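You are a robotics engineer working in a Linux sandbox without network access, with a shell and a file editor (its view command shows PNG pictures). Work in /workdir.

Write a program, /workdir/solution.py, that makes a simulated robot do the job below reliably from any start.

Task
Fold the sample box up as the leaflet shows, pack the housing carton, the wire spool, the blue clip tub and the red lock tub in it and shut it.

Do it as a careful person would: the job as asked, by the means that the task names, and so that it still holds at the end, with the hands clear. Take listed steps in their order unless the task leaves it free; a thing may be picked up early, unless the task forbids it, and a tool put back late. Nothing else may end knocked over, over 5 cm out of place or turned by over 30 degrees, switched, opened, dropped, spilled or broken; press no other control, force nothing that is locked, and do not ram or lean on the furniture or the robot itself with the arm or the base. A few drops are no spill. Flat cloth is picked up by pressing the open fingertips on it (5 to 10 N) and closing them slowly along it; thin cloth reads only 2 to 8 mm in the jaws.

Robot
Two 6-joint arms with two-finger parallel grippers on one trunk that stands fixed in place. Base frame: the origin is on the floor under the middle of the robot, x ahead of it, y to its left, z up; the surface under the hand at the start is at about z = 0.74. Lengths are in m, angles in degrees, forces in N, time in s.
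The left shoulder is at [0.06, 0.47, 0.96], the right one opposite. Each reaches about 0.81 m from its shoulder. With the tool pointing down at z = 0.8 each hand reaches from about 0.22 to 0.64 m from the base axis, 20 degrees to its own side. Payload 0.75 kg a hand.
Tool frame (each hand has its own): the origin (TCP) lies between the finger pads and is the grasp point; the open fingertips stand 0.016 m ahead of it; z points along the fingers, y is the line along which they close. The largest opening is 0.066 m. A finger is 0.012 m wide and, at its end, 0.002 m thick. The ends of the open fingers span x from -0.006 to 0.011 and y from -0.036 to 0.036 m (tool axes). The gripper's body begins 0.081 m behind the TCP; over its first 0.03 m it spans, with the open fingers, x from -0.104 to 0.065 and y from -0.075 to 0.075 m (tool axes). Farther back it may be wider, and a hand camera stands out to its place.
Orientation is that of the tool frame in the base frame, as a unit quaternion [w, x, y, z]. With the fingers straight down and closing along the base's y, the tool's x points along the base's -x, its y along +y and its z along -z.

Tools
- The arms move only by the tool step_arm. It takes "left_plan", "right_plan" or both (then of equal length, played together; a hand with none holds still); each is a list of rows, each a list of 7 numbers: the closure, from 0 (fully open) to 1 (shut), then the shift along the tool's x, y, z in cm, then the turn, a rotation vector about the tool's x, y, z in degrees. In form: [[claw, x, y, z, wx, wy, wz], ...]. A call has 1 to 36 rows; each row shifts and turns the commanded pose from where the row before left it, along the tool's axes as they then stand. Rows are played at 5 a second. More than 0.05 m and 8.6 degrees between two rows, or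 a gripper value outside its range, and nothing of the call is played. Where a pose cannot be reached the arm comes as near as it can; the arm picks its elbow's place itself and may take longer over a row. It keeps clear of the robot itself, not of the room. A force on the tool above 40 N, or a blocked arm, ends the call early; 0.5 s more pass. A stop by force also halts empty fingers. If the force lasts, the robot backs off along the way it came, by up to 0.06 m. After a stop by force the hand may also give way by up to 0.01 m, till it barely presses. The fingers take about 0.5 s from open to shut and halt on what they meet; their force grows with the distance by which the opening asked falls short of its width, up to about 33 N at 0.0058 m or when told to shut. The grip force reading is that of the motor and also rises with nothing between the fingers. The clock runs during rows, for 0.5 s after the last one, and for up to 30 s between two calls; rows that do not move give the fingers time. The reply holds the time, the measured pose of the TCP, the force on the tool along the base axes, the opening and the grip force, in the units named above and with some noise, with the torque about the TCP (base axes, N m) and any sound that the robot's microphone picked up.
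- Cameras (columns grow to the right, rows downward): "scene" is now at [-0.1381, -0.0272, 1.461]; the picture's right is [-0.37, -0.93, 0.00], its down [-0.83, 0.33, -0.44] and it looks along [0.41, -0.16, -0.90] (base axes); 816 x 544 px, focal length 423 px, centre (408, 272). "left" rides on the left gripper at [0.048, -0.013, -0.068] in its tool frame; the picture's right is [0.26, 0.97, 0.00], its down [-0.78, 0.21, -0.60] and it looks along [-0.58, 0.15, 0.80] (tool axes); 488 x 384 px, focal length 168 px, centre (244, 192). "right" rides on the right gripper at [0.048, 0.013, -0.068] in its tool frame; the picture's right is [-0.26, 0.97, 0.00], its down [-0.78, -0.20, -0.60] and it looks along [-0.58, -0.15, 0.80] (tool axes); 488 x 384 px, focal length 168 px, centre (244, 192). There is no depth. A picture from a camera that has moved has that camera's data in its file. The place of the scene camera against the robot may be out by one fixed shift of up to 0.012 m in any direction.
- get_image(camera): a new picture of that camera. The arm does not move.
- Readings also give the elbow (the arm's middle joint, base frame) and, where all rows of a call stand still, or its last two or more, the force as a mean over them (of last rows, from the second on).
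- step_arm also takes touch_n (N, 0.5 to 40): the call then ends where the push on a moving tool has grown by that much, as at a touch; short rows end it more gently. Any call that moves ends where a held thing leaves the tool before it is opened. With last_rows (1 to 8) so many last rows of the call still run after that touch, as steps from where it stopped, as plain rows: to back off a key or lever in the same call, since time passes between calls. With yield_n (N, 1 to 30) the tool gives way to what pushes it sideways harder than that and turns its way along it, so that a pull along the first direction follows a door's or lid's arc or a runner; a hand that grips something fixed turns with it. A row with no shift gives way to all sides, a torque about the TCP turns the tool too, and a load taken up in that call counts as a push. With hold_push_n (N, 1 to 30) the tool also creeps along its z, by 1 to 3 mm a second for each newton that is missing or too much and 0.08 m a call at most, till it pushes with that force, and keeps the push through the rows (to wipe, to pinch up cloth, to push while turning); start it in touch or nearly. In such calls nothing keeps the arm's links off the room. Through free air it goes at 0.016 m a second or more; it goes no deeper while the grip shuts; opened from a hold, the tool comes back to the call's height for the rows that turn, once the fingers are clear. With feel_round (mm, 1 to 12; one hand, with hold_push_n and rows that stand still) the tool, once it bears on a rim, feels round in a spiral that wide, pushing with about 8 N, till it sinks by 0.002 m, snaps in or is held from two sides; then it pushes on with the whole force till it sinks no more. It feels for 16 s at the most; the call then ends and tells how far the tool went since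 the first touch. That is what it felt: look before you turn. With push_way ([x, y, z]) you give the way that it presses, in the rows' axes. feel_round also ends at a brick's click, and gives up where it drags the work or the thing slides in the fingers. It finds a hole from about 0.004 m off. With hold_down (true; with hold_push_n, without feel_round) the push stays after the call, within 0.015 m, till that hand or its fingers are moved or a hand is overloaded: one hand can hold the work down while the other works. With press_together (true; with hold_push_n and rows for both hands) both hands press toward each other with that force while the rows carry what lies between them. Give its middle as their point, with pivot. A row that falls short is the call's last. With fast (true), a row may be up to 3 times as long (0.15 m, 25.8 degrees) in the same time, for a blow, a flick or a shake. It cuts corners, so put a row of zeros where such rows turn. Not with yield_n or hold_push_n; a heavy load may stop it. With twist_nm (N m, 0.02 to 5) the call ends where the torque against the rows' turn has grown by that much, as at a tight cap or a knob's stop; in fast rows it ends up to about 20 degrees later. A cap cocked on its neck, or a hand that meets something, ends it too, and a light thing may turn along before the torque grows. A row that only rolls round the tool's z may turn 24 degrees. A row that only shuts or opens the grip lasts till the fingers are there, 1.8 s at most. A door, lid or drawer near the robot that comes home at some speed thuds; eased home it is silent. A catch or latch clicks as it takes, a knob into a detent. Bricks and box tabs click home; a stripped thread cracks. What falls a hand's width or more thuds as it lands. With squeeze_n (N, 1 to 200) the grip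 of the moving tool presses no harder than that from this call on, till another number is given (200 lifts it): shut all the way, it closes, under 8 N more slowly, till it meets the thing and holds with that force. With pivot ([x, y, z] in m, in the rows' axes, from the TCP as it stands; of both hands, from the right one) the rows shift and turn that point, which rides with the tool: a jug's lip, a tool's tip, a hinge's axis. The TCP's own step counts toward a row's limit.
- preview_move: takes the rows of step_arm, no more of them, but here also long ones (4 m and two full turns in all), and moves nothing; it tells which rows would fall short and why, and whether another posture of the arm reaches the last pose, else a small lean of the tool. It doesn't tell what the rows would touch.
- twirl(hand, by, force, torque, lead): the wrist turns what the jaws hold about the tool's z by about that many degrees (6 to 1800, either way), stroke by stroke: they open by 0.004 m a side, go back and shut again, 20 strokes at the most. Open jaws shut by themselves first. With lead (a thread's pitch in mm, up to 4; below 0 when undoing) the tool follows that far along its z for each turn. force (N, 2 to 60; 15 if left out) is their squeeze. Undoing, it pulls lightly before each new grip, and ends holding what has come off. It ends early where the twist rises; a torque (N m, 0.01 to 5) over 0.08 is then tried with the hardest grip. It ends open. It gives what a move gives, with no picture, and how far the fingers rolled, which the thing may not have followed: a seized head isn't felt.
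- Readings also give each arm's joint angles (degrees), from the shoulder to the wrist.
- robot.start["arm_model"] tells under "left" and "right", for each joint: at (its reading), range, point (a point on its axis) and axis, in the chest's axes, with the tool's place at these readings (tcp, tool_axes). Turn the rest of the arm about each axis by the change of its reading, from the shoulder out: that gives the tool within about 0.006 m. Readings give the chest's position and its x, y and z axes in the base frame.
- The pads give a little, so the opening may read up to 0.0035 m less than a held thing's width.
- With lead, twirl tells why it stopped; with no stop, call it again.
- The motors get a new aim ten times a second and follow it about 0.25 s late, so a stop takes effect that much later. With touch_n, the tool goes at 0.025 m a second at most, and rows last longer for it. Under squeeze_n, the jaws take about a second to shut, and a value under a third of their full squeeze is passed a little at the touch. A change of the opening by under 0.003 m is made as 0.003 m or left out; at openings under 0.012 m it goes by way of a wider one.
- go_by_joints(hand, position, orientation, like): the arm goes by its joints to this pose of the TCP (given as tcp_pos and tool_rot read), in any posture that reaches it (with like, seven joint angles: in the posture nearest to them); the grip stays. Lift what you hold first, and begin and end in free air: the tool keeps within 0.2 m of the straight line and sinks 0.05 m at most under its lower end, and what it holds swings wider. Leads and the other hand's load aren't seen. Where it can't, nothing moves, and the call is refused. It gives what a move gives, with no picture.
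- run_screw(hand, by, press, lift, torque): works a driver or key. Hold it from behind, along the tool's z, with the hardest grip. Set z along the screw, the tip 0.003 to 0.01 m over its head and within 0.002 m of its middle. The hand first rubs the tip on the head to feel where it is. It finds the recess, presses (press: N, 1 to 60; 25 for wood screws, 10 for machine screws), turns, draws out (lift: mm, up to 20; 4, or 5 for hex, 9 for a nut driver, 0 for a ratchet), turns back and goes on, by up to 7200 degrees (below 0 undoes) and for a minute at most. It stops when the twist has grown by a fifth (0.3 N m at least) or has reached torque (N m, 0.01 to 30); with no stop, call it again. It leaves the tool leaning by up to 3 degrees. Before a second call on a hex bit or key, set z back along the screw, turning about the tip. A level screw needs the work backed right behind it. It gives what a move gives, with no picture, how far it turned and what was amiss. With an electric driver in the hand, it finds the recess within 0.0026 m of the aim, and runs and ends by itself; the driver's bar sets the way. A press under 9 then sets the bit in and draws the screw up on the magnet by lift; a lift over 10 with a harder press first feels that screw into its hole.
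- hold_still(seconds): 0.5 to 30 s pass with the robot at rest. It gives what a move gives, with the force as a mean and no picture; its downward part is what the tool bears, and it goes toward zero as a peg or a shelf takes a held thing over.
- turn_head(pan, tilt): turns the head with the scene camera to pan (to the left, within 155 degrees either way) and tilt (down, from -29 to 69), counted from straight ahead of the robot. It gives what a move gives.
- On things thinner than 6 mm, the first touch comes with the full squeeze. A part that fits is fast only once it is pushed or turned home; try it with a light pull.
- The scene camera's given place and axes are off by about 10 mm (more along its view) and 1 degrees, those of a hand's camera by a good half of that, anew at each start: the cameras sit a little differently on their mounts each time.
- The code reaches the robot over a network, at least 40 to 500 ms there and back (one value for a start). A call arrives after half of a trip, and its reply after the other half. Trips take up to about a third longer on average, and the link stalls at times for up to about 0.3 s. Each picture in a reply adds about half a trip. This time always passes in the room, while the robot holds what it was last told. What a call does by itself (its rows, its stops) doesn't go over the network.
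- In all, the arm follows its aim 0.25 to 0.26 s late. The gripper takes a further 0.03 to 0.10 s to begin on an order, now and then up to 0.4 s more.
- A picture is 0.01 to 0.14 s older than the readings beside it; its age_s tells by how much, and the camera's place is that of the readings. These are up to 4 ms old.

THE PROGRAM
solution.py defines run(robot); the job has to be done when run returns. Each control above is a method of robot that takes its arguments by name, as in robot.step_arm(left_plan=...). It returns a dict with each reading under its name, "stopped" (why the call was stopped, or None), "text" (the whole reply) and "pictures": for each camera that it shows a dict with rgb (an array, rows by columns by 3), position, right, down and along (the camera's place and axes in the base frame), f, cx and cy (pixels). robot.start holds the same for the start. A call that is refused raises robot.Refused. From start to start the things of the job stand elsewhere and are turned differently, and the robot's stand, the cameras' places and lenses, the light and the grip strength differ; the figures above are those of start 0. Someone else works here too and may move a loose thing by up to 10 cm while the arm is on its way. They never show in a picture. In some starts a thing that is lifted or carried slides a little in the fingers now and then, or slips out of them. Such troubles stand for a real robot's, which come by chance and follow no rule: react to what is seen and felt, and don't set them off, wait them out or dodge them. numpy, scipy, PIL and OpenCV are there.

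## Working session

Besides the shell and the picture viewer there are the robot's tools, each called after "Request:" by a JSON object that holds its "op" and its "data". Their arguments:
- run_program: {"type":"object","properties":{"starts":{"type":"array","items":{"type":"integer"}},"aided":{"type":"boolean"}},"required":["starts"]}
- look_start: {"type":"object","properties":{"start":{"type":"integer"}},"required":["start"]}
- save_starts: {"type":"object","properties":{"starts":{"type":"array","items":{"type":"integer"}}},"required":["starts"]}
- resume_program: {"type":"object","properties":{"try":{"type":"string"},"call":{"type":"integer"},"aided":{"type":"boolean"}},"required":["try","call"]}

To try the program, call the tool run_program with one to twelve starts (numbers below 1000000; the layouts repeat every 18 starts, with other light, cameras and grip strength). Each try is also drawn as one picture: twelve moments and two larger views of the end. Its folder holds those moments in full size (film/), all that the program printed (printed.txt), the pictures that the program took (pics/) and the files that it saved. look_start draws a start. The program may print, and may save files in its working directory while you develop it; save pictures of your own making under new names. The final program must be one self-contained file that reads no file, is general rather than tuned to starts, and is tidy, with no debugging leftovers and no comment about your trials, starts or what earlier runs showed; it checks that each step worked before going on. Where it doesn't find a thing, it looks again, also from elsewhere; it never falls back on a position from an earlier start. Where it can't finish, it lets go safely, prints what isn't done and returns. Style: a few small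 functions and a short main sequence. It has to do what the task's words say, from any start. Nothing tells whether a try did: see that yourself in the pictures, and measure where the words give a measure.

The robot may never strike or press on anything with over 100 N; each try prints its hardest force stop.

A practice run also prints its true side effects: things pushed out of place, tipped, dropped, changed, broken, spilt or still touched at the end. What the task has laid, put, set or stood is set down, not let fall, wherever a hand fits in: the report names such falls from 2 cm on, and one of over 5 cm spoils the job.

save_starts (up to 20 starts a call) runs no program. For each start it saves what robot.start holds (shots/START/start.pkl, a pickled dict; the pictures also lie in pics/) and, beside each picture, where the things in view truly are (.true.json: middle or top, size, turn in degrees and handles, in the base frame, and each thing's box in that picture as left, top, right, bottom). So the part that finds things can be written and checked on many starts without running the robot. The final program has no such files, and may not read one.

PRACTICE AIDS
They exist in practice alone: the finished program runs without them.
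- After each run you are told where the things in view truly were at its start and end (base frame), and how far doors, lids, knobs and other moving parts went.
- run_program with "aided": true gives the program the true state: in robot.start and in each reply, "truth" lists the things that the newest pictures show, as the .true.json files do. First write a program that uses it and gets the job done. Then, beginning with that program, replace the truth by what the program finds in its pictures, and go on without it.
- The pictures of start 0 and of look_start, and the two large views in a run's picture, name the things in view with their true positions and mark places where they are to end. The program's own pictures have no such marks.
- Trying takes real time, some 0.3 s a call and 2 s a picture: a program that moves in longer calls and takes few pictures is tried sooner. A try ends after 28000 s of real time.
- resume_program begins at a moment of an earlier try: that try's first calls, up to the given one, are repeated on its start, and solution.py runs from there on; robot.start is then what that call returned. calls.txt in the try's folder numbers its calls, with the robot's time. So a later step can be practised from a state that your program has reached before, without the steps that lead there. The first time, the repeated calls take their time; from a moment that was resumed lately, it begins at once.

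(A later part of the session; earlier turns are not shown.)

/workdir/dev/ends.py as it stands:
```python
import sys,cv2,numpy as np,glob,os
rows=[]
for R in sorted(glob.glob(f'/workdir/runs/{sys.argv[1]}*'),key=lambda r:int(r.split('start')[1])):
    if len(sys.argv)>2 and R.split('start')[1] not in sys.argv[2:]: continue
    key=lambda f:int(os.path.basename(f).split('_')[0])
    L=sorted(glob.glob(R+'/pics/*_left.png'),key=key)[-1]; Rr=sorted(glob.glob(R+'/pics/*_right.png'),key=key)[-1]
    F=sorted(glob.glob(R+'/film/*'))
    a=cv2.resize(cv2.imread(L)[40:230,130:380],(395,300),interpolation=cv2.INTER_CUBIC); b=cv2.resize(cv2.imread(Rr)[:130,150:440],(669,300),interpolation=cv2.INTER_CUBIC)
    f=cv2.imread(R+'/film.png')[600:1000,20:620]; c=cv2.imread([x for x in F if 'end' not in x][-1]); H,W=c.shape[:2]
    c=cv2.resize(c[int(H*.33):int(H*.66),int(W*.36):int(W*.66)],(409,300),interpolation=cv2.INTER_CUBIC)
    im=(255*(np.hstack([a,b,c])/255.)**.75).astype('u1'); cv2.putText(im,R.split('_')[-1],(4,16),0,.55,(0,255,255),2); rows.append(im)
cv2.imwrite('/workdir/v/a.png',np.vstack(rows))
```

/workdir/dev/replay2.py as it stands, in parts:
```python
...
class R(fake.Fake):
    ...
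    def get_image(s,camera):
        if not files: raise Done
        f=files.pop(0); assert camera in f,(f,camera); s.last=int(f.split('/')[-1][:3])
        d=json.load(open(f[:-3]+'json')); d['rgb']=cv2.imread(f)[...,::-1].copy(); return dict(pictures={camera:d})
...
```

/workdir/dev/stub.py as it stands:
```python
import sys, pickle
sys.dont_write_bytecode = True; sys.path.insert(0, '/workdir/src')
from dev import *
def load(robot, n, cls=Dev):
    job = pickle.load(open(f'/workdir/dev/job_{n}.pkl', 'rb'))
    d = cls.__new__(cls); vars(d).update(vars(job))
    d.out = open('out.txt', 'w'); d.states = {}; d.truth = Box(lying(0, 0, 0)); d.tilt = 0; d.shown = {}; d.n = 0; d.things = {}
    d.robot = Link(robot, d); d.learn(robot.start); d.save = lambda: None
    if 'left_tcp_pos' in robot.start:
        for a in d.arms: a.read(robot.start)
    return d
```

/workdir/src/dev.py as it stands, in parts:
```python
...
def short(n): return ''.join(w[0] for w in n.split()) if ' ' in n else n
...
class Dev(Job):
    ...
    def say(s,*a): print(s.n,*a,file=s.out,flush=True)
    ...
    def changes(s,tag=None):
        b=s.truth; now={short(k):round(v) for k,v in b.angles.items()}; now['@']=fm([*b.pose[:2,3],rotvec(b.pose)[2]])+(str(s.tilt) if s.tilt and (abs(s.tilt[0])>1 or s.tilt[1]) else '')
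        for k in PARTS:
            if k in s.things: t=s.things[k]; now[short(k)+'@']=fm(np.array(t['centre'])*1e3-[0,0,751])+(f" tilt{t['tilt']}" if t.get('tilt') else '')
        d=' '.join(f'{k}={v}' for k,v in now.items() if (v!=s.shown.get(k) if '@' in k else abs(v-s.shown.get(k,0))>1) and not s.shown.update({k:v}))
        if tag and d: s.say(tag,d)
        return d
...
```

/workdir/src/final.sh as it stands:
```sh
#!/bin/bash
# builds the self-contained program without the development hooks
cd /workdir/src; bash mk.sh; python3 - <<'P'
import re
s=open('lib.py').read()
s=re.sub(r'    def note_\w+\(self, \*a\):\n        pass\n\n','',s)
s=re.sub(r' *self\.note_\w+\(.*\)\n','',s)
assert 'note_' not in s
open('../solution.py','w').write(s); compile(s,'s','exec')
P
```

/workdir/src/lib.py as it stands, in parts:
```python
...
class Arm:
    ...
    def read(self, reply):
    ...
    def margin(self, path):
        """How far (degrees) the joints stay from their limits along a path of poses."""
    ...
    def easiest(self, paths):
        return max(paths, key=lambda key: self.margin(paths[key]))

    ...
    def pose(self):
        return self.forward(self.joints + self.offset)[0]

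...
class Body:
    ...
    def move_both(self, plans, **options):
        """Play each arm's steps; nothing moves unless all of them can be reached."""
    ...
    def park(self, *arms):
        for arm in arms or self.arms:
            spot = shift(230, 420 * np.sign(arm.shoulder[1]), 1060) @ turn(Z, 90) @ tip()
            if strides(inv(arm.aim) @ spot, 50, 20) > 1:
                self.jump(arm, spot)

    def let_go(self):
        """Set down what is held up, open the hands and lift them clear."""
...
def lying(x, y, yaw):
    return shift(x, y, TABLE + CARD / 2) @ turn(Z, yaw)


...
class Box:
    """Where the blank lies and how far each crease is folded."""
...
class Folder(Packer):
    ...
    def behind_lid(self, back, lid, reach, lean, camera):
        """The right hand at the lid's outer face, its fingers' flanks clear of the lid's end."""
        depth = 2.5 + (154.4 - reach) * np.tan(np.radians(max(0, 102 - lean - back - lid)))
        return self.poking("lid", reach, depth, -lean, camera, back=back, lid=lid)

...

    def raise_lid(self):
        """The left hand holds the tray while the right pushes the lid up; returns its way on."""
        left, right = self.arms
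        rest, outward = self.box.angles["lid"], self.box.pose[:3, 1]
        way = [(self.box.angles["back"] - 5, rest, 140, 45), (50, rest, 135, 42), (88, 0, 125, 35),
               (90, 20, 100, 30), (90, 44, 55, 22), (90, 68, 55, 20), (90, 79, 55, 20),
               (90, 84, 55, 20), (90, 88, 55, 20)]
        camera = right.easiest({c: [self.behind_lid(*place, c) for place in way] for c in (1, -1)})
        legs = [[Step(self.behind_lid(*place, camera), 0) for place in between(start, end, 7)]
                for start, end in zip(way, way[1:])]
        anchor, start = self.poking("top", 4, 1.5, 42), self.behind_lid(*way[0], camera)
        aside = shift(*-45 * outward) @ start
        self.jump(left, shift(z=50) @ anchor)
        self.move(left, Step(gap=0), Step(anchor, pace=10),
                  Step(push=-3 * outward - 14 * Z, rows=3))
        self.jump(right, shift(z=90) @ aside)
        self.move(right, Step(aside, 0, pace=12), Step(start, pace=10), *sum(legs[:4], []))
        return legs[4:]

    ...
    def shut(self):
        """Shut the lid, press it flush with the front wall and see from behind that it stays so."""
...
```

```bash
cd /workdir; cat runs/092_start2510/out.txt | cut -c1-220; ls runs/092_start2510/pics
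```

```text
1 jump l fs=89 ns=89 ffe=90 fbe=90 nfe=90 nbe=89 front=89 top=89 inner=90 back=9 @=349,-28,-4 hc@=377,-64,3 ws@=314,-60,3 bct@=382,-2,3 rlt@=318,4,3
2 fit l s0.87 -1.6,0.3,0.2 0.0,-0.0,0.4 ns=94/89 back=13/9 lid=7/0 flap=69/0 fw=88/0 nw=88/0
2 {'fs': 89.3, 'ns': 89.3, 'ffe': 89.6, 'fbe': 89.5, 'nfe': 89.6, 'nbe': 89.2, 'front': 89.4, 'top': 89.2, 'inner': 89.9, 'back': 8.7, 'lid': 0.0, 'flap': 0.0, 'fw': 0.0, 'nw': 0.0}
4 raise_li l -6,80,47 e -3,2,-2 g0/26 F18 
5 jump r lid=13 flap=69 fw=89 @=349,-29,-4 rlt@=317,4,3
6 raise_li r 0,-266,27 e 0,-0,-0 g0/26 F10 nw=88 ws@=314,-61,3
7 raise_li r -1,-255,64 e -1,-2,-3 g0/26 F10 lid=16
8 raise_li r -0,-234,101 e -0,-1,-3 g0/26 F9 lid=22
9 raise_li r 0,-204,133 e 0,0,-1 g0/26 F8 lid=28
10 raise_li r 1,-175,153 e 1,-1,-2 g0/26 F7 lid=34
11 raise_li r -1,-147,166 e -0,-1,1 g0/25 F11 lid=37
12 raise_li r -1,-119,172 e 0,-2,1 g0/26 F13 lid=43
13 raise_li r -0,-91,173 e 1,-2,1 g0/26 F13 lid=48
14 raise_li r -1,-76,165 e 0,-1,0 g0/26 F13 
15 raise_li r 0,-64,158 e 2,-1,2 g0/26 F14 lid=51
16 raise_li r 0,-53,148 e 1,-1,1 g0/26 F15 
17 raise_li r -0,-46,135 e 1,-1,1 g0/25 F13 lid=59
18 raise_li r 0,-41,128 e 2,0,10 g0/26 F26 back=63 lid=63
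19 raise_li r -0,-39,128 e 0,0,0 g0/26 F6 @=351,-28,-3 hc@=380,-63,3 ws@=316,-60,3 bct@=384,0,3 rlt@=319,4,3 stopped in row 2 (right hand): the force on the tool passed its limit 
19 TROUBLE stopped in row 2 (right hand): the force on the tool passed its limit at 40 N (the readings are from after the stop); the commanded pose is now the measured one
19 {'fs': 89.2, 'ns': 89.3, 'ffe': 90.8, 'fbe': 89.5, 'nfe': 90.0, 'nbe': 89.2, 'front': 90.5, 'top': 89.2, 'inner': 89.9, 'back': 64.4, 'lid': 61.9, 'flap': 68.7, 'fw': 88.0, 'nw': 87.2}
390_left.json
390_left.png
392_left.json
392_left.png
411_scene.json
411_scene.png
412_left.json
412_left.png
413_right.json
413_right.png
```

```bash
cd /workdir && python3 - <<'E'
p='src/g_fold.py'; s=open(p).read()
old=s[s.index("    def raise_lid(self):"):s.index("        camera = right.easiest({c: [self.behind_lid")]
new='''    def raise_lid(self):
        """The left hand holds the tray while the right pushes the lid up; returns its way on.

        The back wall is stood up first, from close to the crease, so that the wings clear the ears.
        """
        left, right = self.arms
        rest, outward = self.box.angles["lid"], self.box.pose[:3, 1]
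        way = [(self.box.angles["back"] - 5, rest, 140, 45), (50, rest, 135, 42), (58, 26, 90, 45),
               (64, 26, 15, 45), (90, 22, 15, 40), (90, 44, 55, 22), (90, 68, 55, 20),
               (90, 79, 55, 20), (90, 84, 55, 20), (90, 88, 55, 20)]
'''
s=s.replace(old,new).replace("*sum(legs[:4], []))\n        return legs[4:]","*sum(legs[:-4], []))\n        return legs[-4:]")
open(p,'w').write(s)
E
bash src/final.sh && cp solution.py keep/v5.py && awk 'length>100' solution.py
cat > solution.py <<'E'
import sys; sys.dont_write_bytecode = True; sys.path.insert(0, '/workdir/dev')
from stub import *
class D(Dev):
    def move(s, arm, *st, **k):
        if len(st) > 20:
            for i in range(0, len(st), 3):
                Dev.move_both(s, {arm: st[i:i + 3]}, **k)
                if i > 12: s.robot.get_image(camera='scene'); s.changes('seen')
        else: Dev.move_both(s, {arm: st}, **k)
def run(robot):
    d = load(robot, 2510, D)
    try: d.shut()
    except Trouble as e: d.say('TROUBLE', e)
    d.say({short(k): round(v, 1) for k, v in d.truth.angles.items()})
    d.let_go(); d.park()
E
python3 - <<'E'
import sys,pickle; sys.dont_write_bytecode=True; sys.path.insert(0,'/workdir/src')
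from lib import *
j=pickle.load(open('/workdir/dev/job_2510.pkl','rb'))
old=[(8,7,140,45),(50,7,135,42),(88,0,125,35),(90,20,100,30),(90,44,55,22),(90,68,55,20),(90,88,55,20)]
new=[(8,7,140,45),(50,7,135,42),(58,26,90,45),(64,26,15,45),(90,22,15,40),(90,44,55,22),(90,68,55,20),(90,88,55,20)]
for x,y,a in [(338,-30,0),(320,-10,8),(320,-50,-8),(358,-10,8),(358,-50,-8),(320,-10,-8),(385,-10,0),(400,10,8),(400,10,-8)]:
    j.box=Box(lying(x,y,a),j.box.angles)
    print(x,y,a,[[round(j.right.margin([j.behind_lid(*p,c) for p in w])) for c in (1,-1)] for w in (old,new)])
E
```

```text
338 -30 0 [[38, -1], [38, -1]]
320 -10 8 [[36, -1], [36, -1]]
320 -50 -8 [[28, -1], [28, -1]]
358 -10 8 [[32, -1], [32, -1]]
358 -50 -8 [[36, -1], [36, -1]]
320 -10 -8 [[29, -1], [29, -1]]
385 -10 0 [[31, -1], [31, -1]]
400 10 8 [[25, -1], [25, -1]]
400 10 -8 [[28, -1], [28, -1]]
```

Request:
{"op": "resume_program", "data": {"try": "090_start2510", "call": 339, "aided": true}}

```text
start 2510: the program ran to its end; ended at 832 s after 45 calls; force stops 0; side effects: none; picture: runs/093_start2510/film.png
truly, at the start (base frame, m): sample box middle [0.437, -0.083, 0.741], turned 156.0 degrees; housing carton middle [0.415, 0.233, 0.751], turned 115.0 degrees; sample box inside top [0.436, -0.085, 0.743], turned 156.0 degrees; wire spool middle [0.502, 0.177, 0.751], turned 65.0 degrees; blue clip tub middle [0.629, 0.251, 0.751], turned 84.0 degrees; red lock tub middle [0.579, 0.124, 0.751], turned -164.0 degrees; sample box right side middle [0.336, -0.039, 0.741], turned to 0.0 degrees (shut 90.0, open 0.0); sample box right back ear middle [0.294, -0.134, 0.741], turned to 0.0 degrees (shut 90.0, open 0.0); sample box right front ear middle [0.38, 0.06, 0.741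], turned to -0.0 degrees (shut 90.0, open 0.0); sample box back wall middle [0.394, -0.179, 0.741], turned to -0.0 degrees (shut 90.0, open 0.0); sample box right lid wing middle [0.261, -0.233, 0.741], turned to 0.0 degrees (shut 90.0, open 0.0); sample box front wall middle [0.479, 0.013, 0.741], turned to -0.0 degrees (shut 90.0, open 0.0); sample box lid middle [0.354, -0.271, 0.741], turned to 0.0 degrees (shut 90.0, open 0.0); sample box wall top middle [0.49, 0.038, 0.741], turned to -0.0 degrees (shut 90.0, open 0.0); sample box inner wall middle [0.501, 0.062, 0.741], turned to 0.0 degrees (shut 90.0, open 0.0); sample box left side middle [0.538, -0.128, 0.741], turned to 0.0 degrees (shut 90.0, open 0.0)
truly, at the end (base frame, m): sample box middle [0.349, -0.026, 0.741], turned 176.0 degrees; housing carton middle [0.377, -0.062, 0.754], turned 87.0 degrees; sample box inside top [0.349, -0.027, 0.743], turned 176.0 degrees; wire spool middle [0.314, -0.058, 0.754], turned 6.0 degrees; blue clip tub middle [0.382, 0.001, 0.754], turned 11.0 degrees; red lock tub middle [0.317, 0.006, 0.754], turned 177.0 degrees; black test lead middle [0.398, 0.379, 0.743]; red test lead middle [0.398, 0.477, 0.743]; orange t-shirt middle [0.461, -0.599, 0.77], its own corners (two of the hem, then the upper outer ends) [[0.407, -0.617, 0.741], [0.419, -0.554, 0.741], [0.448, -0.503, 0.741], [0.507, -0.621, 0.745]], the middle of its top edge [0.45, -0.546, 0.771], 21% lying open; black lead plug middle [0.517, 0.402, 0.746], turned -90.0 degrees; red lead plug middle [0.517, 0.454, 0.746], turned -90.0 degrees; black lead plug middle [0.517, 0.356, 0.746], turned -90.0 degrees; red lead plug middle [0.517, 0.5, 0.746], turned -90.0 degrees; sample box right back ear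 middle [0.284, -0.1, 0.765], turned to 89.4 degrees (shut 90.0, open 0.0); green lead plug middle [0.517, 0.552, 0.746], turned -90.0 degrees
truly, parts that move: sample box right side turns from 90 (shut) to 0 (open) degrees: 0 at the start, 0 to 89.3 on the way, 89.2 at the end; sample box right back ear turns from 90 (shut) to 0 (open) degrees: 0 at the start, 0 to 90 on the way, 89.4 at the end; sample box right front ear turns from 90 (shut) to 0 (open) degrees: -0 at the start, -0 to -0 on the way, -0 at the end; sample box back wall turns from 90 (shut) to 0 (open) degrees: -0 at the start, -0 to 90.5 on the way, 87.3 at the end; sample box right lid wing turns from 90 (shut) to 0 (open) degrees: 0 at the start, 0 to 87.7 on the way, 87.6 at the end; sample box front wall turns from 90 (shut) to 0 (open) degrees: -0 at the start, -0 to 89.6 on the way, 89.4 at the end; sample box lid turns from 90 (shut) to 0 (open) degrees: 0 at the start, 0 to 92.7 on the way, 92.7 at the end; sample box wall top turns from 90 (shut) to 0 (open) degrees: -0 at the start, -0 to 89.2 on the way, 88.7 at the end
```

```bash
cd /workdir; cp keep/v5.py solution.py; cat runs/093_start2510/out.txt | cut -c1-200; diff keep/v4.py keep/v5.py
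```

```text
1 jump l fs=89 ns=89 fbe=90 nbe=89 front=89 top=89 inner=90 back=9 lid=14 flap=69 nw=88 @=349,-28,-4 hc@=377,-64,3 ws@=314,-60,3 bct@=382,-2,3 rlt@=318,4,3
2 fit l s0.86 -1.7,0.3,0.2 0.0,-0.0,0.4 ns=94/89 ffe=90/0 nfe=90/0 back=13/9 lid=7/14 fw=88/0
4 raise_li l -5,82,46 e -2,3,-2 g0/25 F18 @=349,-29,-4 ws@=314,-61,3
5 jump r fw=89 rlt@=317,4,3
6 raise_li r -1,-262,46 e -2,-1,-2 g0/26 F14 
7 raise_li r -1,-234,103 e -1,-1,-1 g0/26 F9 back=20 lid=23
8 raise_li r -1,-189,146 e -1,-1,-1 g0/25 F10 back=31 lid=31
9 raise_li r -1,-153,144 e -0,1,-1 g0/26 F11 back=37 lid=38
10 raise_li r 0,-126,133 e 1,-1,-1 g0/26 F12 back=43 lid=42
11 raise_li r -1,-114,111 e 0,-2,2 g0/26 F9 back=45 lid=46
13 raise_li r -1,-106,79 e 0,-1,1 g0/26 F14 back=52
15 raise_li r -1,-101,63 e 1,-1,4 g0/26 F8 back=62 lid=37
17 raise_li r 1,-89,66 e 2,-0,4 g0/26 F8 back=73
19 raise_li r 0,-77,65 e 1,0,3 g0/26 F14 back=84
21 raise_li r -1,-68,75 e 1,-3,-1 g0/26 F8 back=89 lid=29
23 raise_li r -1,-52,86 e 1,-2,-0 g0/26 F16 lid=37
25 raise_li r -0,-46,88 e 1,-2,-0 g0/26 F15 lid=40
27 push_lid l -4,112,73 e -1,0,-1 g0/25 F14 @=349,-28,-4 ws@=314,-60,3 bct@=382,-1,3 rlt@=317,5,3
28 push_lid r 0,-33,73 e 2,-0,3 g0/26 F15 lid=61 @=349,-26,-4 hc@=377,-62,3 ws@=314,-59,3 bct@=382,1,3 rlt@=318,6,3
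29 push_lid l -1,62,87 e 1,3,0 g0/25 F14 flap=105
30 push_lid r -0,-29,64 e 1,1,4 g0/26 F12 lid=72
30 push_lid l -2,67,59 e 0,2,-1 g0/26 F4 
31 push_lid r -0,-29,55 e 1,-1,-0 g0/26 F8 back=87 lid=85 flap=92
31 push_lid l -4,73,54 e -1,1,-2 g0/26 F4 
32 push_lid l -3,115,64 e -0,0,1 g0/25 F14 
33 push_lid r -3,-29,66 e -2,-1,-1 g0/26 F8 lid=90 flap=89 ws@=314,-58,3 rlt@=317,6,3
34 unpin r -2,-29,167 e -1,-1,0 g0/26 F8 
38 shut l -2,68,117 e 0,0,-2 g60/0 F7 lid=93 flap=87
41 shut r 52,-130,161 e 3,2,10 g66/0 F5 
42 fit r s0.73 -3.4,-1.1,-0.7 -0.0,-0.1,0.1 ns=93/89 ffe=90/0 nfe=90/0
42 {'fs': 89.2, 'ns': 89.2, 'ffe': 0.0, 'fbe': 89.4, 'nfe': 0.0, 'nbe': 89.4, 'front': 89.4, 'top': 88.7, 'inner': 90.4, 'back': 87.3, 'lid': 92.7, 'flap': 86.9, 'fw': 88.9, 'nw': 87.6}
42 LET GO
43 release r 37,-179,185 e 1,0,0 g60/0 F12 
44 let_go r 37,-179,276 e -0,0,1 g60/0 F10 
1665c1665,1668
<         """The left hand holds the tray while the right pushes the lid up; returns its way on."""
---
>         """The left hand holds the tray while the right pushes the lid up; returns its way on.
> 
>         The back wall is stood up first, from close to the crease, so that the wings clear the ears.
>         """
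1668,1670c1671,1673
<         way = [(self.box.angles["back"] - 5, rest, 140, 45), (50, rest, 135, 42), (88, 0, 125, 35),
<                (90, 20, 100, 30), (90, 44, 55, 22), (90, 68, 55, 20), (90, 79, 55, 20),
<                (90, 84, 55, 20), (90, 88, 55, 20)]
---
>         way = [(self.box.angles["back"] - 5, rest, 140, 45), (50, rest, 135, 42), (58, 26, 90, 45),
>                (64, 26, 15, 45), (90, 22, 15, 40), (90, 44, 55, 22), (90, 68, 55, 20),
>                (90, 79, 55, 20), (90, 84, 55, 20), (90, 88, 55, 20)]
1680,1681c1683,1684
<         self.move(right, Step(aside, 0, pace=12), Step(start, pace=10), *sum(legs[:4], []))
<         return legs[4:]
---
>         self.move(right, Step(aside, 0, pace=12), Step(start, pace=10), *sum(legs[:-4], []))
>         return legs[-4:]
```

```bash
cd /workdir && md5sum solution.py keep/v5.py; for f in $(grep -l push_lid runs/*/out.txt | tail -12); do echo $f $(grep "push_lid r" $f | head -2 | cut -c1-70 | tr '\n' '|'); done; python3 dev/ends.py 090
```

```text
c440d6fd3aa5c5325bdf704dc7bf4bab  solution.py
c440d6fd3aa5c5325bdf704dc7bf4bab  keep/v5.py
runs/075_start13/out.txt 391 push_lid r 2,-38,92 e 2,1,3 g0/22 F12 back=90 lid=41 @=338,-30,-3|393 push_lid r 0,-27,74 e 1,-0,4 g0/22 F13 lid=63 @=339,-29,-3|
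runs/075_start14/out.txt 351 push_lid r 3,-43,93 e 2,1,4 g0/21 F12 back=90 lid=40 hc@=300,-59,3|353 push_lid r 2,-30,73 e 1,-1,3 g0/21 F14 lid=62|
runs/076_start14/out.txt 376 push_lid r 2,-42,91 e 2,1,3 g0/22 F14 back=90 lid=41 rlt@=368,1,3|378 push_lid r 1,-30,72 e 1,-0,2 g0/22 F15 lid=63|
runs/076_start20/out.txt 375 push_lid r 9,-43,92 e 2,0,3 g0/24 F15 back=90 lid=39 @=379,-10,-2 |377 push_lid r 7,-31,72 e 2,0,2 g0/24 F16 lid=62 @=380,-8,-2|
runs/076_start7/out.txt 381 push_lid r 1,-41,92 e 1,1,4 g0/26 F14 back=90 lid=41 flap=72 @=335|383 push_lid r -1,-29,72 e 0,-0,2 g0/25 F13 lid=65|
runs/077_start0/out.txt 388 push_lid r -0,-30,73 e 1,-0,3 g0/26 F15 lid=63|390 push_lid r -0,-26,63 e 1,-0,3 g0/26 F14 lid=74|
runs/077_start16/out.txt 404 push_lid r 3,-28,74 e 1,0,4 g0/20 F13 lid=63 ws@=312,-54,3|406 push_lid r 3,-24,63 e 1,2,2 g0/20 F14 lid=75 flap=100|
runs/077_start27/out.txt 436 push_lid r -4,-34,73 e 1,-1,3 g0/19 F13 lid=62|438 push_lid r -3,-29,64 e 2,0,4 g0/19 F14 lid=73 flap=108 hc@=370,-64|
runs/077_start8/out.txt 338 push_lid r -0,-30,74 e 1,-1,3 g0/26 F13 lid=62|340 push_lid r -1,-26,63 e 1,0,2 g0/26 F13 lid=74|
runs/078_start1/out.txt 375 push_lid r 2,-27,72 e 1,0,2 g0/18 F14 back=90 lid=63 @=343,-35,-5|377 push_lid r 2,-24,63 e 1,0,3 g0/18 F13 lid=74 flap=104|
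runs/078_start15/out.txt 399 push_lid r -3,-31,71 e 0,-0,1 g0/26 F15 back=90 lid=64|401 push_lid r -2,-27,62 e 1,1,2 g0/26 F15 lid=75 flap=102|
runs/093_start2510/out.txt 28 push_lid r 0,-33,73 e 2,-0,3 g0/26 F15 lid=61 @=349,-26,-4 hc@=377,|30 push_lid r -0,-29,64 e 1,1,4 g0/26 F12 lid=72|
```

Request:
{"op": "run_program", "data": {"starts": [3001,3110,3219,3302,3411,3518]}}

```text
start 3001: the program ran to its end; ended at 864 s after 375 calls; force stops 0; side effects: none; picture: runs/094_start3001/film.png
truly, at the start (base frame, m): sample box middle [0.341, -0.224, 0.741], turned 162.0 degrees; housing carton middle [0.438, 0.169, 0.751], turned 164.0 degrees; sample box inside top [0.34, -0.225, 0.743], turned 162.0 degrees; wire spool middle [0.418, 0.062, 0.751], turned 60.0 degrees; blue clip tub middle [0.501, 0.067, 0.751], turned 32.0 degrees; red lock tub middle [0.292, 0.16, 0.751], turned 157.0 degrees; black lead plug middle [0.467, 0.256, 0.746], turned -90.0 degrees; black lead plug middle [0.467, 0.302, 0.746], turned -90.0 degrees; black test lead middle [0.348, 0.279, 0.743]; red lead plug middle [0.467, 0.354, 0.746], turned -90.0 degrees; red test lead middle [0.348, 0.377, 0.743]; red lead plug middle [0.467, 0.4, 0.746], turned -90.0 degrees; sample box right front ear middle [0.269, -0.087, 0.741], turned to -0.0 degrees (shut 90.0, open 0.0); green lead plug middle [0.467, 0.452, 0.746], turned -90.0 degrees; sample box front wall middle [0.373, -0.124, 0.741], turned to -0.0 degrees (shut 90.0, open 0.0); sample box right side middle [0.236, -0.189, 0.741], turned to 0.0 degrees (shut 90.0, open 0.0)
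truly, at the end (base frame, m): sample box middle [0.336, -0.028, 0.741], turned 178.0 degrees; housing carton middle [0.365, -0.066, 0.754], turned 88.0 degrees; sample box inside top [0.336, -0.029, 0.743], turned 178.0 degrees; wire spool middle [0.3, -0.063, 0.754], turned 18.0 degrees; blue clip tub middle [0.367, -0.003, 0.754], turned -5.0 degrees; red lock tub middle [0.303, 0.003, 0.754], turned 120.0 degrees; red test lead middle [0.348, 0.377, 0.743]; black test lead middle [0.348, 0.279, 0.743]; red lead plug middle [0.467, 0.4, 0.746], turned -90.0 degrees; green lead plug middle [0.467, 0.452, 0.746], turned -90.0 degrees; red lead plug middle [0.467, 0.354, 0.746], turned -90.0 degrees; black lead plug middle [0.467, 0.302, 0.746], turned -90.0 degrees; black lead plug middle [0.467, 0.256, 0.746], turned -90.0 degrees; orange t-shirt middle [0.411, -0.699, 0.77], its own corners (two of the hem, then the upper outer ends) [[0.357, -0.717, 0.741], [0.369, -0.654, 0.741], [0.398, -0.603, 0.741], [0.457, -0.721, 0.745]], the middle of its top edge [0.4, -0.646, 0.771], 21% lying open; sample box right back ear middle [0.273, -0.104, 0.765], turned to 89.4 degrees (shut 90.0, open 0.0)
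truly, parts that move: sample box right front ear turns from 90 (shut) to 0 (open) degrees: -0 at the start, -21.4 to 145.6 on the way, 89.6 at the end; sample box front wall turns from 90 (shut) to 0 (open) degrees: -0 at the start, -1.6 to 91.1 on the way, 89.4 at the end; sample box right side turns from 90 (shut) to 0 (open) degrees: 0 at the start, 0 to 145.8 on the way, 89.2 at the end; sample box wall top turns from 90 (shut) to 0 (open) degrees: -0 at the start, -0.3 to 97.6 on the way, 89.5 at the end; sample box inner wall turns from 90 (shut) to 0 (open) degrees: 0 at the start, 0 to 108.4 on the way, 89.7 at the end; sample box right back ear turns from 90 (shut) to 0 (open) degrees: 0 at the start, -21.7 to 157.7 on the way, 89.4 at the end; sample box left front ear turns from 90 (shut) to 0 (open) degrees: -0 at the start, -13.7 to 142.8 on the way, 89.6 at the end; sample box lid turns from 90 (shut) to 0 (open) degrees: -0 at the start, -3.8 to 92.8 on the way, 92.8 at the end
The box is folded, packed and shut.

start 3110: the program ran to its end; ended at 883 s after 396 calls; force stops 0; side effects: none; picture: runs/094_start3110/film.png
truly, at the start (base frame, m): sample box middle [0.377, -0.211, 0.741], turned 145.0 degrees; housing carton middle [0.513, 0.103, 0.751], turned -119.0 degrees; sample box inside top [0.376, -0.212, 0.743], turned 145.0 degrees; wire spool middle [0.378, 0.039, 0.751], turned 30.0 degrees; blue clip tub middle [0.432, 0.174, 0.751], turned -150.0 degrees; red lock tub middle [0.276, 0.058, 0.751], turned 143.0 degrees; sample box back wall middle [0.317, -0.297, 0.741], turned to -0.0 degrees (shut 90.0, open 0.0); sample box right side middle [0.287, -0.148, 0.741], turned to 0.0 degrees (shut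 90.0, open 0.0); sample box front wall middle [0.437, -0.125, 0.741], turned to -0.0 degrees (shut 90.0, open 0.0); sample box left side middle [0.468, -0.274, 0.741], turned to 0.0 degrees (shut 90.0, open 0.0); sample box right back ear middle [0.227, -0.234, 0.741], turned to 0.0 degrees (shut 90.0, open 0.0); sample box wall top middle [0.453, -0.102, 0.741], turned to -0.0 degrees (shut 90.0, open 0.0); sample box right front ear middle [0.348, -0.06, 0.741], turned to -0.0 degrees (shut 90.0, open 0.0); sample box left back ear middle [0.408, -0.36, 0.741], turned to 0.0 degrees (shut 90.0, open 0.0); sample box inner wall middle [0.468, -0.081, 0.741], turned to 0.0 degrees (shut 90.0, open 0.0); sample box left front ear middle [0.529, -0.186, 0.741], turned to -0.0 degrees (shut 90.0, open 0.0)
truly, at the end (base frame, m): sample box middle [0.336, -0.02, 0.741], turned 178.0 degrees; housing carton middle [0.365, -0.053, 0.754], turned -91.0 degrees; sample box inside top [0.336, -0.022, 0.743], turned 178.0 degrees; wire spool middle [0.301, -0.054, 0.754], turned -9.0 degrees; blue clip tub middle [0.367, 0.008, 0.754], turned 157.0 degrees; red lock tub middle [0.304, 0.01, 0.754], turned 114.0 degrees; red test lead middle [0.348, 0.377, 0.743]; black test lead middle [0.348, 0.279, 0.743]; red lead plug middle [0.467, 0.4, 0.746], turned -90.0 degrees; green lead plug middle [0.467, 0.452, 0.746], turned -90.0 degrees; red lead plug middle [0.467, 0.354, 0.746], turned -90.0 degrees; black lead plug middle [0.467, 0.302, 0.746], turned -90.0 degrees; black lead plug middle [0.467, 0.256, 0.746], turned -90.0 degrees; sample box right back ear middle [0.272, -0.096, 0.765], turned to 89.8 degrees (shut 90.0, open 0.0); orange t-shirt middle [0.411, -0.699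, 0.77], its own corners (two of the hem, then the upper outer ends) [[0.357, -0.717, 0.741], [0.369, -0.654, 0.741], [0.398, -0.603, 0.741], [0.457, -0.721, 0.745]], the middle of its top edge [0.4, -0.646, 0.771], 21% lying open
truly, parts that move: sample box back wall turns from 90 (shut) to 0 (open) degrees: -0 at the start, -2.2 to 90.8 on the way, 87.4 at the end; sample box right side turns from 90 (shut) to 0 (open) degrees: 0 at the start, 0 to 146.3 on the way, 89.6 at the end; sample box front wall turns from 90 (shut) to 0 (open) degrees: -0 at the start, -2.5 to 90.9 on the way, 89.4 at the end; sample box left side turns from 90 (shut) to 0 (open) degrees: 0 at the start, 0 to 142.3 on the way, 89.6 at the end; sample box right back ear turns from 90 (shut) to 0 (open) degrees: 0 at the start, -23 to 158.3 on the way, 89.8 at the end; sample box wall top turns from 90 (shut) to 0 (open) degrees: -0 at the start, -0.3 to 97.5 on the way, 89 at the end; sample box right front ear turns from 90 (shut) to 0 (open) degrees: -0 at the start, -22.6 to 145.5 on the way, 89.6 at the end; sample box left back ear turns from 90 (shut) to 0 (open) degrees: 0 at the start, -12.8 to 154.4 on the way, 89.8 at the end
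The box is folded, packed and shut.

start 3219: the program ran to its end; ended at 832 s after 350 calls; force stops 0; side effects: none; picture: runs/094_start3219/film.png
truly, at the start (base frame, m): sample box middle [0.397, -0.085, 0.741], turned 154.0 degrees; housing carton middle [0.427, 0.2, 0.751], turned 137.0 degrees; sample box inside top [0.396, -0.087, 0.743], turned 154.0 degrees; wire spool middle [0.561, 0.115, 0.751], turned 86.0 degrees; blue clip tub middle [0.521, 0.298, 0.751], turned 116.0 degrees; red lock tub middle [0.502, 0.197, 0.751], turned 92.0 degrees; sample box back wall middle [0.351, -0.18, 0.741], turned to -0.0 degrees (shut 90.0, open 0.0); sample box right back ear middle [0.252, -0.131, 0.741], turned to 0.0 degrees (shut 90.0, open 0.0); sample box right side middle [0.298, -0.037, 0.741], turned to 0.0 degrees (shut 90.0, open 0.0); sample box lid middle [0.306, -0.27, 0.741], turned to -0.0 degrees (shut 90.0, open 0.0); sample box left back ear middle [0.449, -0.228, 0.741], turned to 0.0 degrees (shut 90.0, open 0.0); sample box left side middle [0.496, -0.134, 0.741], turned to 0.0 degrees (shut 90.0, open 0.0); sample box front wall middle [0.444, 0.009, 0.741], turned to -0.0 degrees (shut 90.0, open 0.0); sample box right lid wing middle [0.215, -0.228, 0.741], turned to 0.0 degrees (shut 90.0, open 0.0); sample box right front ear middle [0.346, 0.06, 0.741], turned to -0.0 degrees (shut 90.0, open 0.0); black lead plug middle [0.517, 0.406, 0.746], turned -90.0 degrees
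truly, at the end (base frame, m): sample box middle [0.343, -0.024, 0.741], turned 180.0 degrees; housing carton middle [0.374, -0.061, 0.754], turned 90.0 degrees; sample box inside top [0.343, -0.026, 0.743], turned 180.0 degrees; wire spool middle [0.31, -0.058, 0.754], turned 31.0 degrees; blue clip tub middle [0.373, 0.006, 0.754], turned 46.0 degrees; red lock tub middle [0.31, 0.005, 0.754], turned 33.0 degrees; black test lead middle [0.398, 0.429, 0.743]; red test lead middle [0.398, 0.527, 0.743]; orange t-shirt middle [0.461, -0.549, 0.77], its own corners (two of the hem, then the upper outer ends) [[0.407, -0.567, 0.741], [0.419, -0.504, 0.741], [0.448, -0.453, 0.741], [0.507, -0.571, 0.745]], the middle of its top edge [0.45, -0.496, 0.771], 21% lying open; black lead plug middle [0.517, 0.406, 0.746], turned -90.0 degrees; black lead plug middle [0.517, 0.452, 0.746], turned -90.0 degrees; red lead plug middle [0.517, 0.504, 0.746], turned -90.0 degrees; sample box right back ear middle [0.282, -0.103, 0.765], turned to 89.4 degrees (shut 90.0, open 0.0)
truly, parts that move: sample box back wall turns from 90 (shut) to 0 (open) degrees: -0 at the start, -2.7 to 90.8 on the way, 87.3 at the end; sample box right back ear turns from 90 (shut) to 0 (open) degrees: 0 at the start, -23 to 156.4 on the way, 89.4 at the end; sample box right side turns from 90 (shut) to 0 (open) degrees: 0 at the start, 0 to 146.3 on the way, 89.3 at the end; sample box lid turns from 90 (shut) to 0 (open) degrees: -0 at the start, -8.3 to 92.8 on the way, 92.8 at the end; sample box left back ear turns from 90 (shut) to 0 (open) degrees: 0 at the start, -12.1 to 153.5 on the way, 89.4 at the end; sample box left side turns from 90 (shut) to 0 (open) degrees: 0 at the start,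 0 to 141.9 on the way, 89.2 at the end; sample box front wall turns from 90 (shut) to 0 (open) degrees: -0 at the start, -2.1 to 91.2 on the way, 89.4 at the end; sample box right lid wing turns from 90 (shut) to 0 (open) degrees: 0 at the start, 0 to 148.1 on the way, 87.8 at the end
The box is folded, packed and shut.

start 3302: the program ran to its end; ended at 987 s after 390 calls; force stops 1, the hardest at 40 N; side effects: none; picture: runs/094_start3302/film.png
truly, at the start (base frame, m): sample box middle [0.437, -0.083, 0.741], turned 156.0 degrees; housing carton middle [0.415, 0.233, 0.751], turned 115.0 degrees; sample box inside top [0.436, -0.084, 0.743], turned 156.0 degrees; wire spool middle [0.502, 0.177, 0.751], turned 65.0 degrees; blue clip tub middle [0.628, 0.251, 0.751], turned 84.0 degrees; red lock tub middle [0.579, 0.124, 0.751], turned -164.0 degrees; sample box back wall middle [0.394, -0.179, 0.741], turned to -0.0 degrees (shut 90.0, open 0.0); sample box right back ear middle [0.294, -0.134, 0.741], turned to 0.0 degrees (shut 90.0, open 0.0); sample box right side middle [0.336, -0.038, 0.741], turned to 0.0 degrees (shut 90.0, open 0.0); sample box left back ear middle [0.495, -0.223, 0.741], turned to 0.0 degrees (shut 90.0, open 0.0); sample box left side middle [0.538, -0.127, 0.741], turned to 0.0 degrees (shut 90.0, open 0.0); sample box lid middle [0.354, -0.271, 0.741], turned to 0.0 degrees (shut 90.0, open 0.0); sample box front wall middle [0.479, 0.013, 0.741], turned to -0.0 degrees (shut 90.0, open 0.0); sample box right lid wing middle [0.261, -0.233, 0.741], turned to 0.0 degrees (shut 90.0, open 0.0); sample box left lid wing middle [0.444, -0.314, 0.741], turned to 0.0 degrees (shut 90.0, open 0.0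); sample box right front ear middle [0.38, 0.06, 0.741], turned to -0.0 degrees (shut 90.0, open 0.0)
truly, at the end (base frame, m): sample box middle [0.346, -0.026, 0.741], turned 178.0 degrees; housing carton middle [0.376, -0.061, 0.754], turned 88.0 degrees; sample box inside top [0.346, -0.028, 0.743], turned 178.0 degrees; wire spool middle [0.312, -0.06, 0.754], turned 7.0 degrees; blue clip tub middle [0.378, 0.001, 0.754], turned 12.0 degrees; red lock tub middle [0.315, 0.005, 0.754], turned 158.0 degrees; black test lead middle [0.398, 0.379, 0.743]; red test lead middle [0.398, 0.477, 0.743]; orange t-shirt middle [0.461, -0.599, 0.77], its own corners (two of the hem, then the upper outer ends) [[0.407, -0.617, 0.741], [0.419, -0.554, 0.741], [0.449, -0.502, 0.741], [0.507, -0.62, 0.745]], the middle of its top edge [0.45, -0.546, 0.771], 21% lying open; black lead plug middle [0.517, 0.402, 0.746], turned -90.0 degrees; red lead plug middle [0.517, 0.454, 0.746], turned -90.0 degrees; black lead plug middle [0.517, 0.356, 0.746], turned -90.0 degrees; red lead plug middle [0.517, 0.5, 0.746], turned -90.0 degrees; sample box right back ear middle [0.283, -0.102, 0.765], turned to 89.4 degrees (shut 90.0, open 0.0); green lead plug middle [0.517, 0.552, 0.746], turned -90.0 degrees
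truly, parts that move: sample box back wall turns from 90 (shut) to 0 (open) degrees: -0 at the start, -4.2 to 90.5 on the way, 87.3 at the end; sample box right back ear turns from 90 (shut) to 0 (open) degrees: 0 at the start, -23 to 157.8 on the way, 89.4 at the end; sample box right side turns from 90 (shut) to 0 (open) degrees: 0 at the start, 0 to 146.3 on the way, 89.2 at the end; sample box left back ear turns from 90 (shut) to 0 (open) degrees: 0 at the start, -14.1 to 153.8 on the way, 89.4 at the end; sample box left side turns from 90 (shut) to 0 (open) degrees: 0 at the start, 0 to 142.8 on the way, 89.2 at the end; sample box lid turns from 90 (shut) to 0 (open) degrees: 0 at the start, -3.9 to 92.6 on the way, 92.6 at the end; sample box front wall turns from 90 (shut) to 0 (open) degrees: -0 at the start, -2.9 to 90.8 on the way, 89.4 at the end; sample box right lid wing turns from 90 (shut) to 0 (open) degrees: 0 at the start, 0 to 149.3 on the way, 88.3 at the end
Trouble: stopped in row 1 (right hand): the force on the tool passed its limit at 40 N (the readings are from after the stop); the commanded pose is now the measured one
The box is folded, packed and shut.

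start 3411: the program ran to its end; ended at 905 s after 385 calls; force stops 0; side effects: none; picture: runs/094_start3411/film.png
truly, at the start (base frame, m): sample box middle [0.444, -0.294, 0.741], turned 145.0 degrees; housing carton middle [0.302, 0.057, 0.751], turned 2.0 degrees; sample box inside top [0.443, -0.295, 0.743], turned 145.0 degrees; wire spool middle [0.538, -0.026, 0.751], turned -67.0 degrees; blue clip tub middle [0.299, 0.18, 0.751], turned -149.0 degrees; red lock tub middle [0.502, 0.11, 0.751], turned -172.0 degrees; sample box right side middle [0.353, -0.231, 0.741], turned to 0.0 degrees (shut 90.0, open 0.0); black lead plug middle [0.417, 0.256, 0.746], turned -90.0 degrees; sample box right back ear middle [0.294, -0.317, 0.741], turned to 0.0 degrees (shut 90.0, open 0.0); sample box right front ear middle [0.415, -0.143, 0.741], turned to -0.0 degrees (shut 90.0, open 0.0); black test lead middle [0.298, 0.279, 0.743]; sample box front wall middle [0.504, -0.207, 0.741], turned to -0.0 degrees (shut 90.0, open 0.0); sample box back wall middle [0.384, -0.38, 0.741], turned to -0.0 degrees (shut 90.0, open 0.0); black lead plug middle [0.417, 0.302, 0.746], turned -90.0 degrees; sample box wall top middle [0.519, -0.185, 0.741], turned to -0.0 degrees (shut 90.0, open 0.0); sample box inner wall middle [0.534, -0.164, 0.741], turned to 0.0 degrees (shut 90.0, open 0.0)
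truly, at the end (base frame, m): sample box middle [0.328, -0.024, 0.741], turned 179.0 degrees; housing carton middle [0.355, -0.066, 0.754], turned -90.0 degrees; sample box inside top [0.328, -0.026, 0.743], turned 179.0 degrees; wire spool middle [0.291, -0.062, 0.754], turned -92.0 degrees; blue clip tub middle [0.36, -0.003, 0.754], turned 169.0 degrees; red lock tub middle [0.295, 0.001, 0.754], turned 136.0 degrees; red test lead middle [0.298, 0.377, 0.743]; black test lead middle [0.298, 0.279, 0.743]; red lead plug middle [0.417, 0.4, 0.746], turned -90.0 degrees; green lead plug middle [0.417, 0.452, 0.746], turned -90.0 degrees; red lead plug middle [0.417, 0.354, 0.746], turned -90.0 degrees; black lead plug middle [0.417, 0.302, 0.746], turned -90.0 degrees; black lead plug middle [0.417, 0.256, 0.746], turned -90.0 degrees; orange t-shirt middle [0.361, -0.699, 0.77], its own corners (two of the hem, then the upper outer ends) [[0.307, -0.717, 0.741], [0.319, -0.654, 0.741], [0.349, -0.602, 0.741], [0.407, -0.72, 0.745]], the middle of its top edge [0.35, -0.646, 0.771], 21% lying open; sample box right back ear middle [0.267, -0.1, 0.765], turned to 92.2 degrees (shut 90.0, open 0.0); sample box back wall middle [0.327, -0.106, 0.765], turned to 89.5 degrees (shut 90.0, open 0.0)
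truly, parts that move: sample box right side turns from 90 (shut) to 0 (open) degrees: 0 at the start, 0 to 145.5 on the way, 89.6 at the end; sample box right back ear turns from 90 (shut) to 0 (open) degrees: 0 at the start, -20.9 to 157.2 on the way, 92.2 at the end; sample box right front ear turns from 90 (shut) to 0 (open) degrees: -0 at the start, -20.5 to 145.9 on the way, 89.8 at the end; sample box front wall turns from 90 (shut) to 0 (open) degrees: -0 at the start, -3 to 91 on the way, 89.4 at the end; sample box back wall turns from 90 (shut) to 0 (open) degrees: -0 at the start, -1.7 to 90.7 on the way, 89.5 at the end; sample box wall top turns from 90 (shut) to 0 (open) degrees: -0 at the start, -0.4 to 97.3 on the way, 89.5 at the end; sample box inner wall turns from 90 (shut) to 0 (open) degrees: 0 at the start, 0 to 108.3 on the way, 89.6 at the end; sample box right lid wing turns from 90 (shut) to 0 (open) degrees: 0 at the start, 0 to 149 on the way, 88.2 at the end
The box is folded, packed and shut.

start 3518: the program ran to its end; ended at 877 s after 383 calls; force stops 0; side effects: none; picture: runs/094_start3518/film.png
truly, at the start (base frame, m): sample box middle [0.437, -0.083, 0.741], turned 156.0 degrees; housing carton middle [0.415, 0.233, 0.751], turned 115.0 degrees; sample box inside top [0.436, -0.085, 0.743], turned 156.0 degrees; wire spool middle [0.502, 0.177, 0.751], turned 65.0 degrees; blue clip tub middle [0.629, 0.251, 0.751], turned 84.0 degrees; red lock tub middle [0.579, 0.124, 0.751], turned -164.0 degrees; black test lead middle [0.398, 0.379, 0.743]; black lead plug middle [0.517, 0.356, 0.746], turned -90.0 degrees; sample box right front ear middle [0.38, 0.06, 0.741], turned to -0.0 degrees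 (shut 90.0, open 0.0); black lead plug middle [0.517, 0.402, 0.746], turned -90.0 degrees; sample box right side middle [0.336, -0.039, 0.741], turned to 0.0 degrees (shut 90.0, open 0.0); red test lead middle [0.398, 0.477, 0.743]; sample box inner wall middle [0.501, 0.062, 0.741], turned to 0.0 degrees (shut 90.0, open 0.0); sample box right back ear middle [0.294, -0.134, 0.741], turned to 0.0 degrees (shut 90.0, open 0.0); red lead plug middle [0.517, 0.454, 0.746], turned -90.0 degrees; sample box wall top middle [0.49, 0.038, 0.741], turned to -0.0 degrees (shut 90.0, open 0.0)
truly, at the end (base frame, m): sample box middle [0.341, -0.01, 0.741], turned 177.0 degrees; housing carton middle [0.369, -0.046, 0.754], turned 88.0 degrees; sample box inside top [0.341, -0.011, 0.743], turned 177.0 degrees; wire spool middle [0.307, -0.04, 0.754], turned 6.0 degrees; blue clip tub middle [0.374, 0.017, 0.754], turned 12.0 degrees; red lock tub middle [0.31, 0.021, 0.754], turned 178.0 degrees; black test lead middle [0.398, 0.379, 0.743]; red test lead middle [0.398, 0.477, 0.743]; orange t-shirt middle [0.461, -0.599, 0.77], its own corners (two of the hem, then the upper outer ends) [[0.407, -0.617, 0.741], [0.419, -0.554, 0.741], [0.448, -0.503, 0.741], [0.507, -0.621, 0.745]], the middle of its top edge [0.45, -0.546, 0.771], 21% lying open; black lead plug middle [0.517, 0.402, 0.746], turned -90.0 degrees; red lead plug middle [0.517, 0.454, 0.746], turned -90.0 degrees; black lead plug middle [0.517, 0.356, 0.746], turned -90.0 degrees; red lead plug middle [0.517, 0.5, 0.746], turned -90.0 degrees; green lead plug middle [0.517, 0.552, 0.746], turned -90.0 degrees
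truly, parts that move: sample box right front ear turns from 90 (shut) to 0 (open) degrees: -0 at the start, -23.5 to 145.2 on the way, 89.6 at the end; sample box right side turns from 90 (shut) to 0 (open) degrees: 0 at the start, 0 to 146.6 on the way, 89.6 at the end; sample box inner wall turns from 90 (shut) to 0 (open) degrees: 0 at the start, 0 to 108.1 on the way, 90.6 at the end; sample box right back ear turns from 90 (shut) to 0 (open) degrees: 0 at the start, -23.9 to 157 on the way, 90.6 at the end; sample box wall top turns from 90 (shut) to 0 (open) degrees: -0 at the start, -0.3 to 97.3 on the way, 88.5 at the end; sample box back wall turns from 90 (shut) to 0 (open) degrees: -0 at the start, -4 to 90.6 on the way, 88.2 at the end; sample box right lid wing turns from 90 (shut) to 0 (open) degrees: 0 at the start, 0 to 148.1 on the way, 87.8 at the end; sample box front wall turns from 90 (shut) to 0 (open) degrees: -0 at the start, -2.2 to 90.9 on the way, 89.4 at the end
The box is folded, packed and shut.
```

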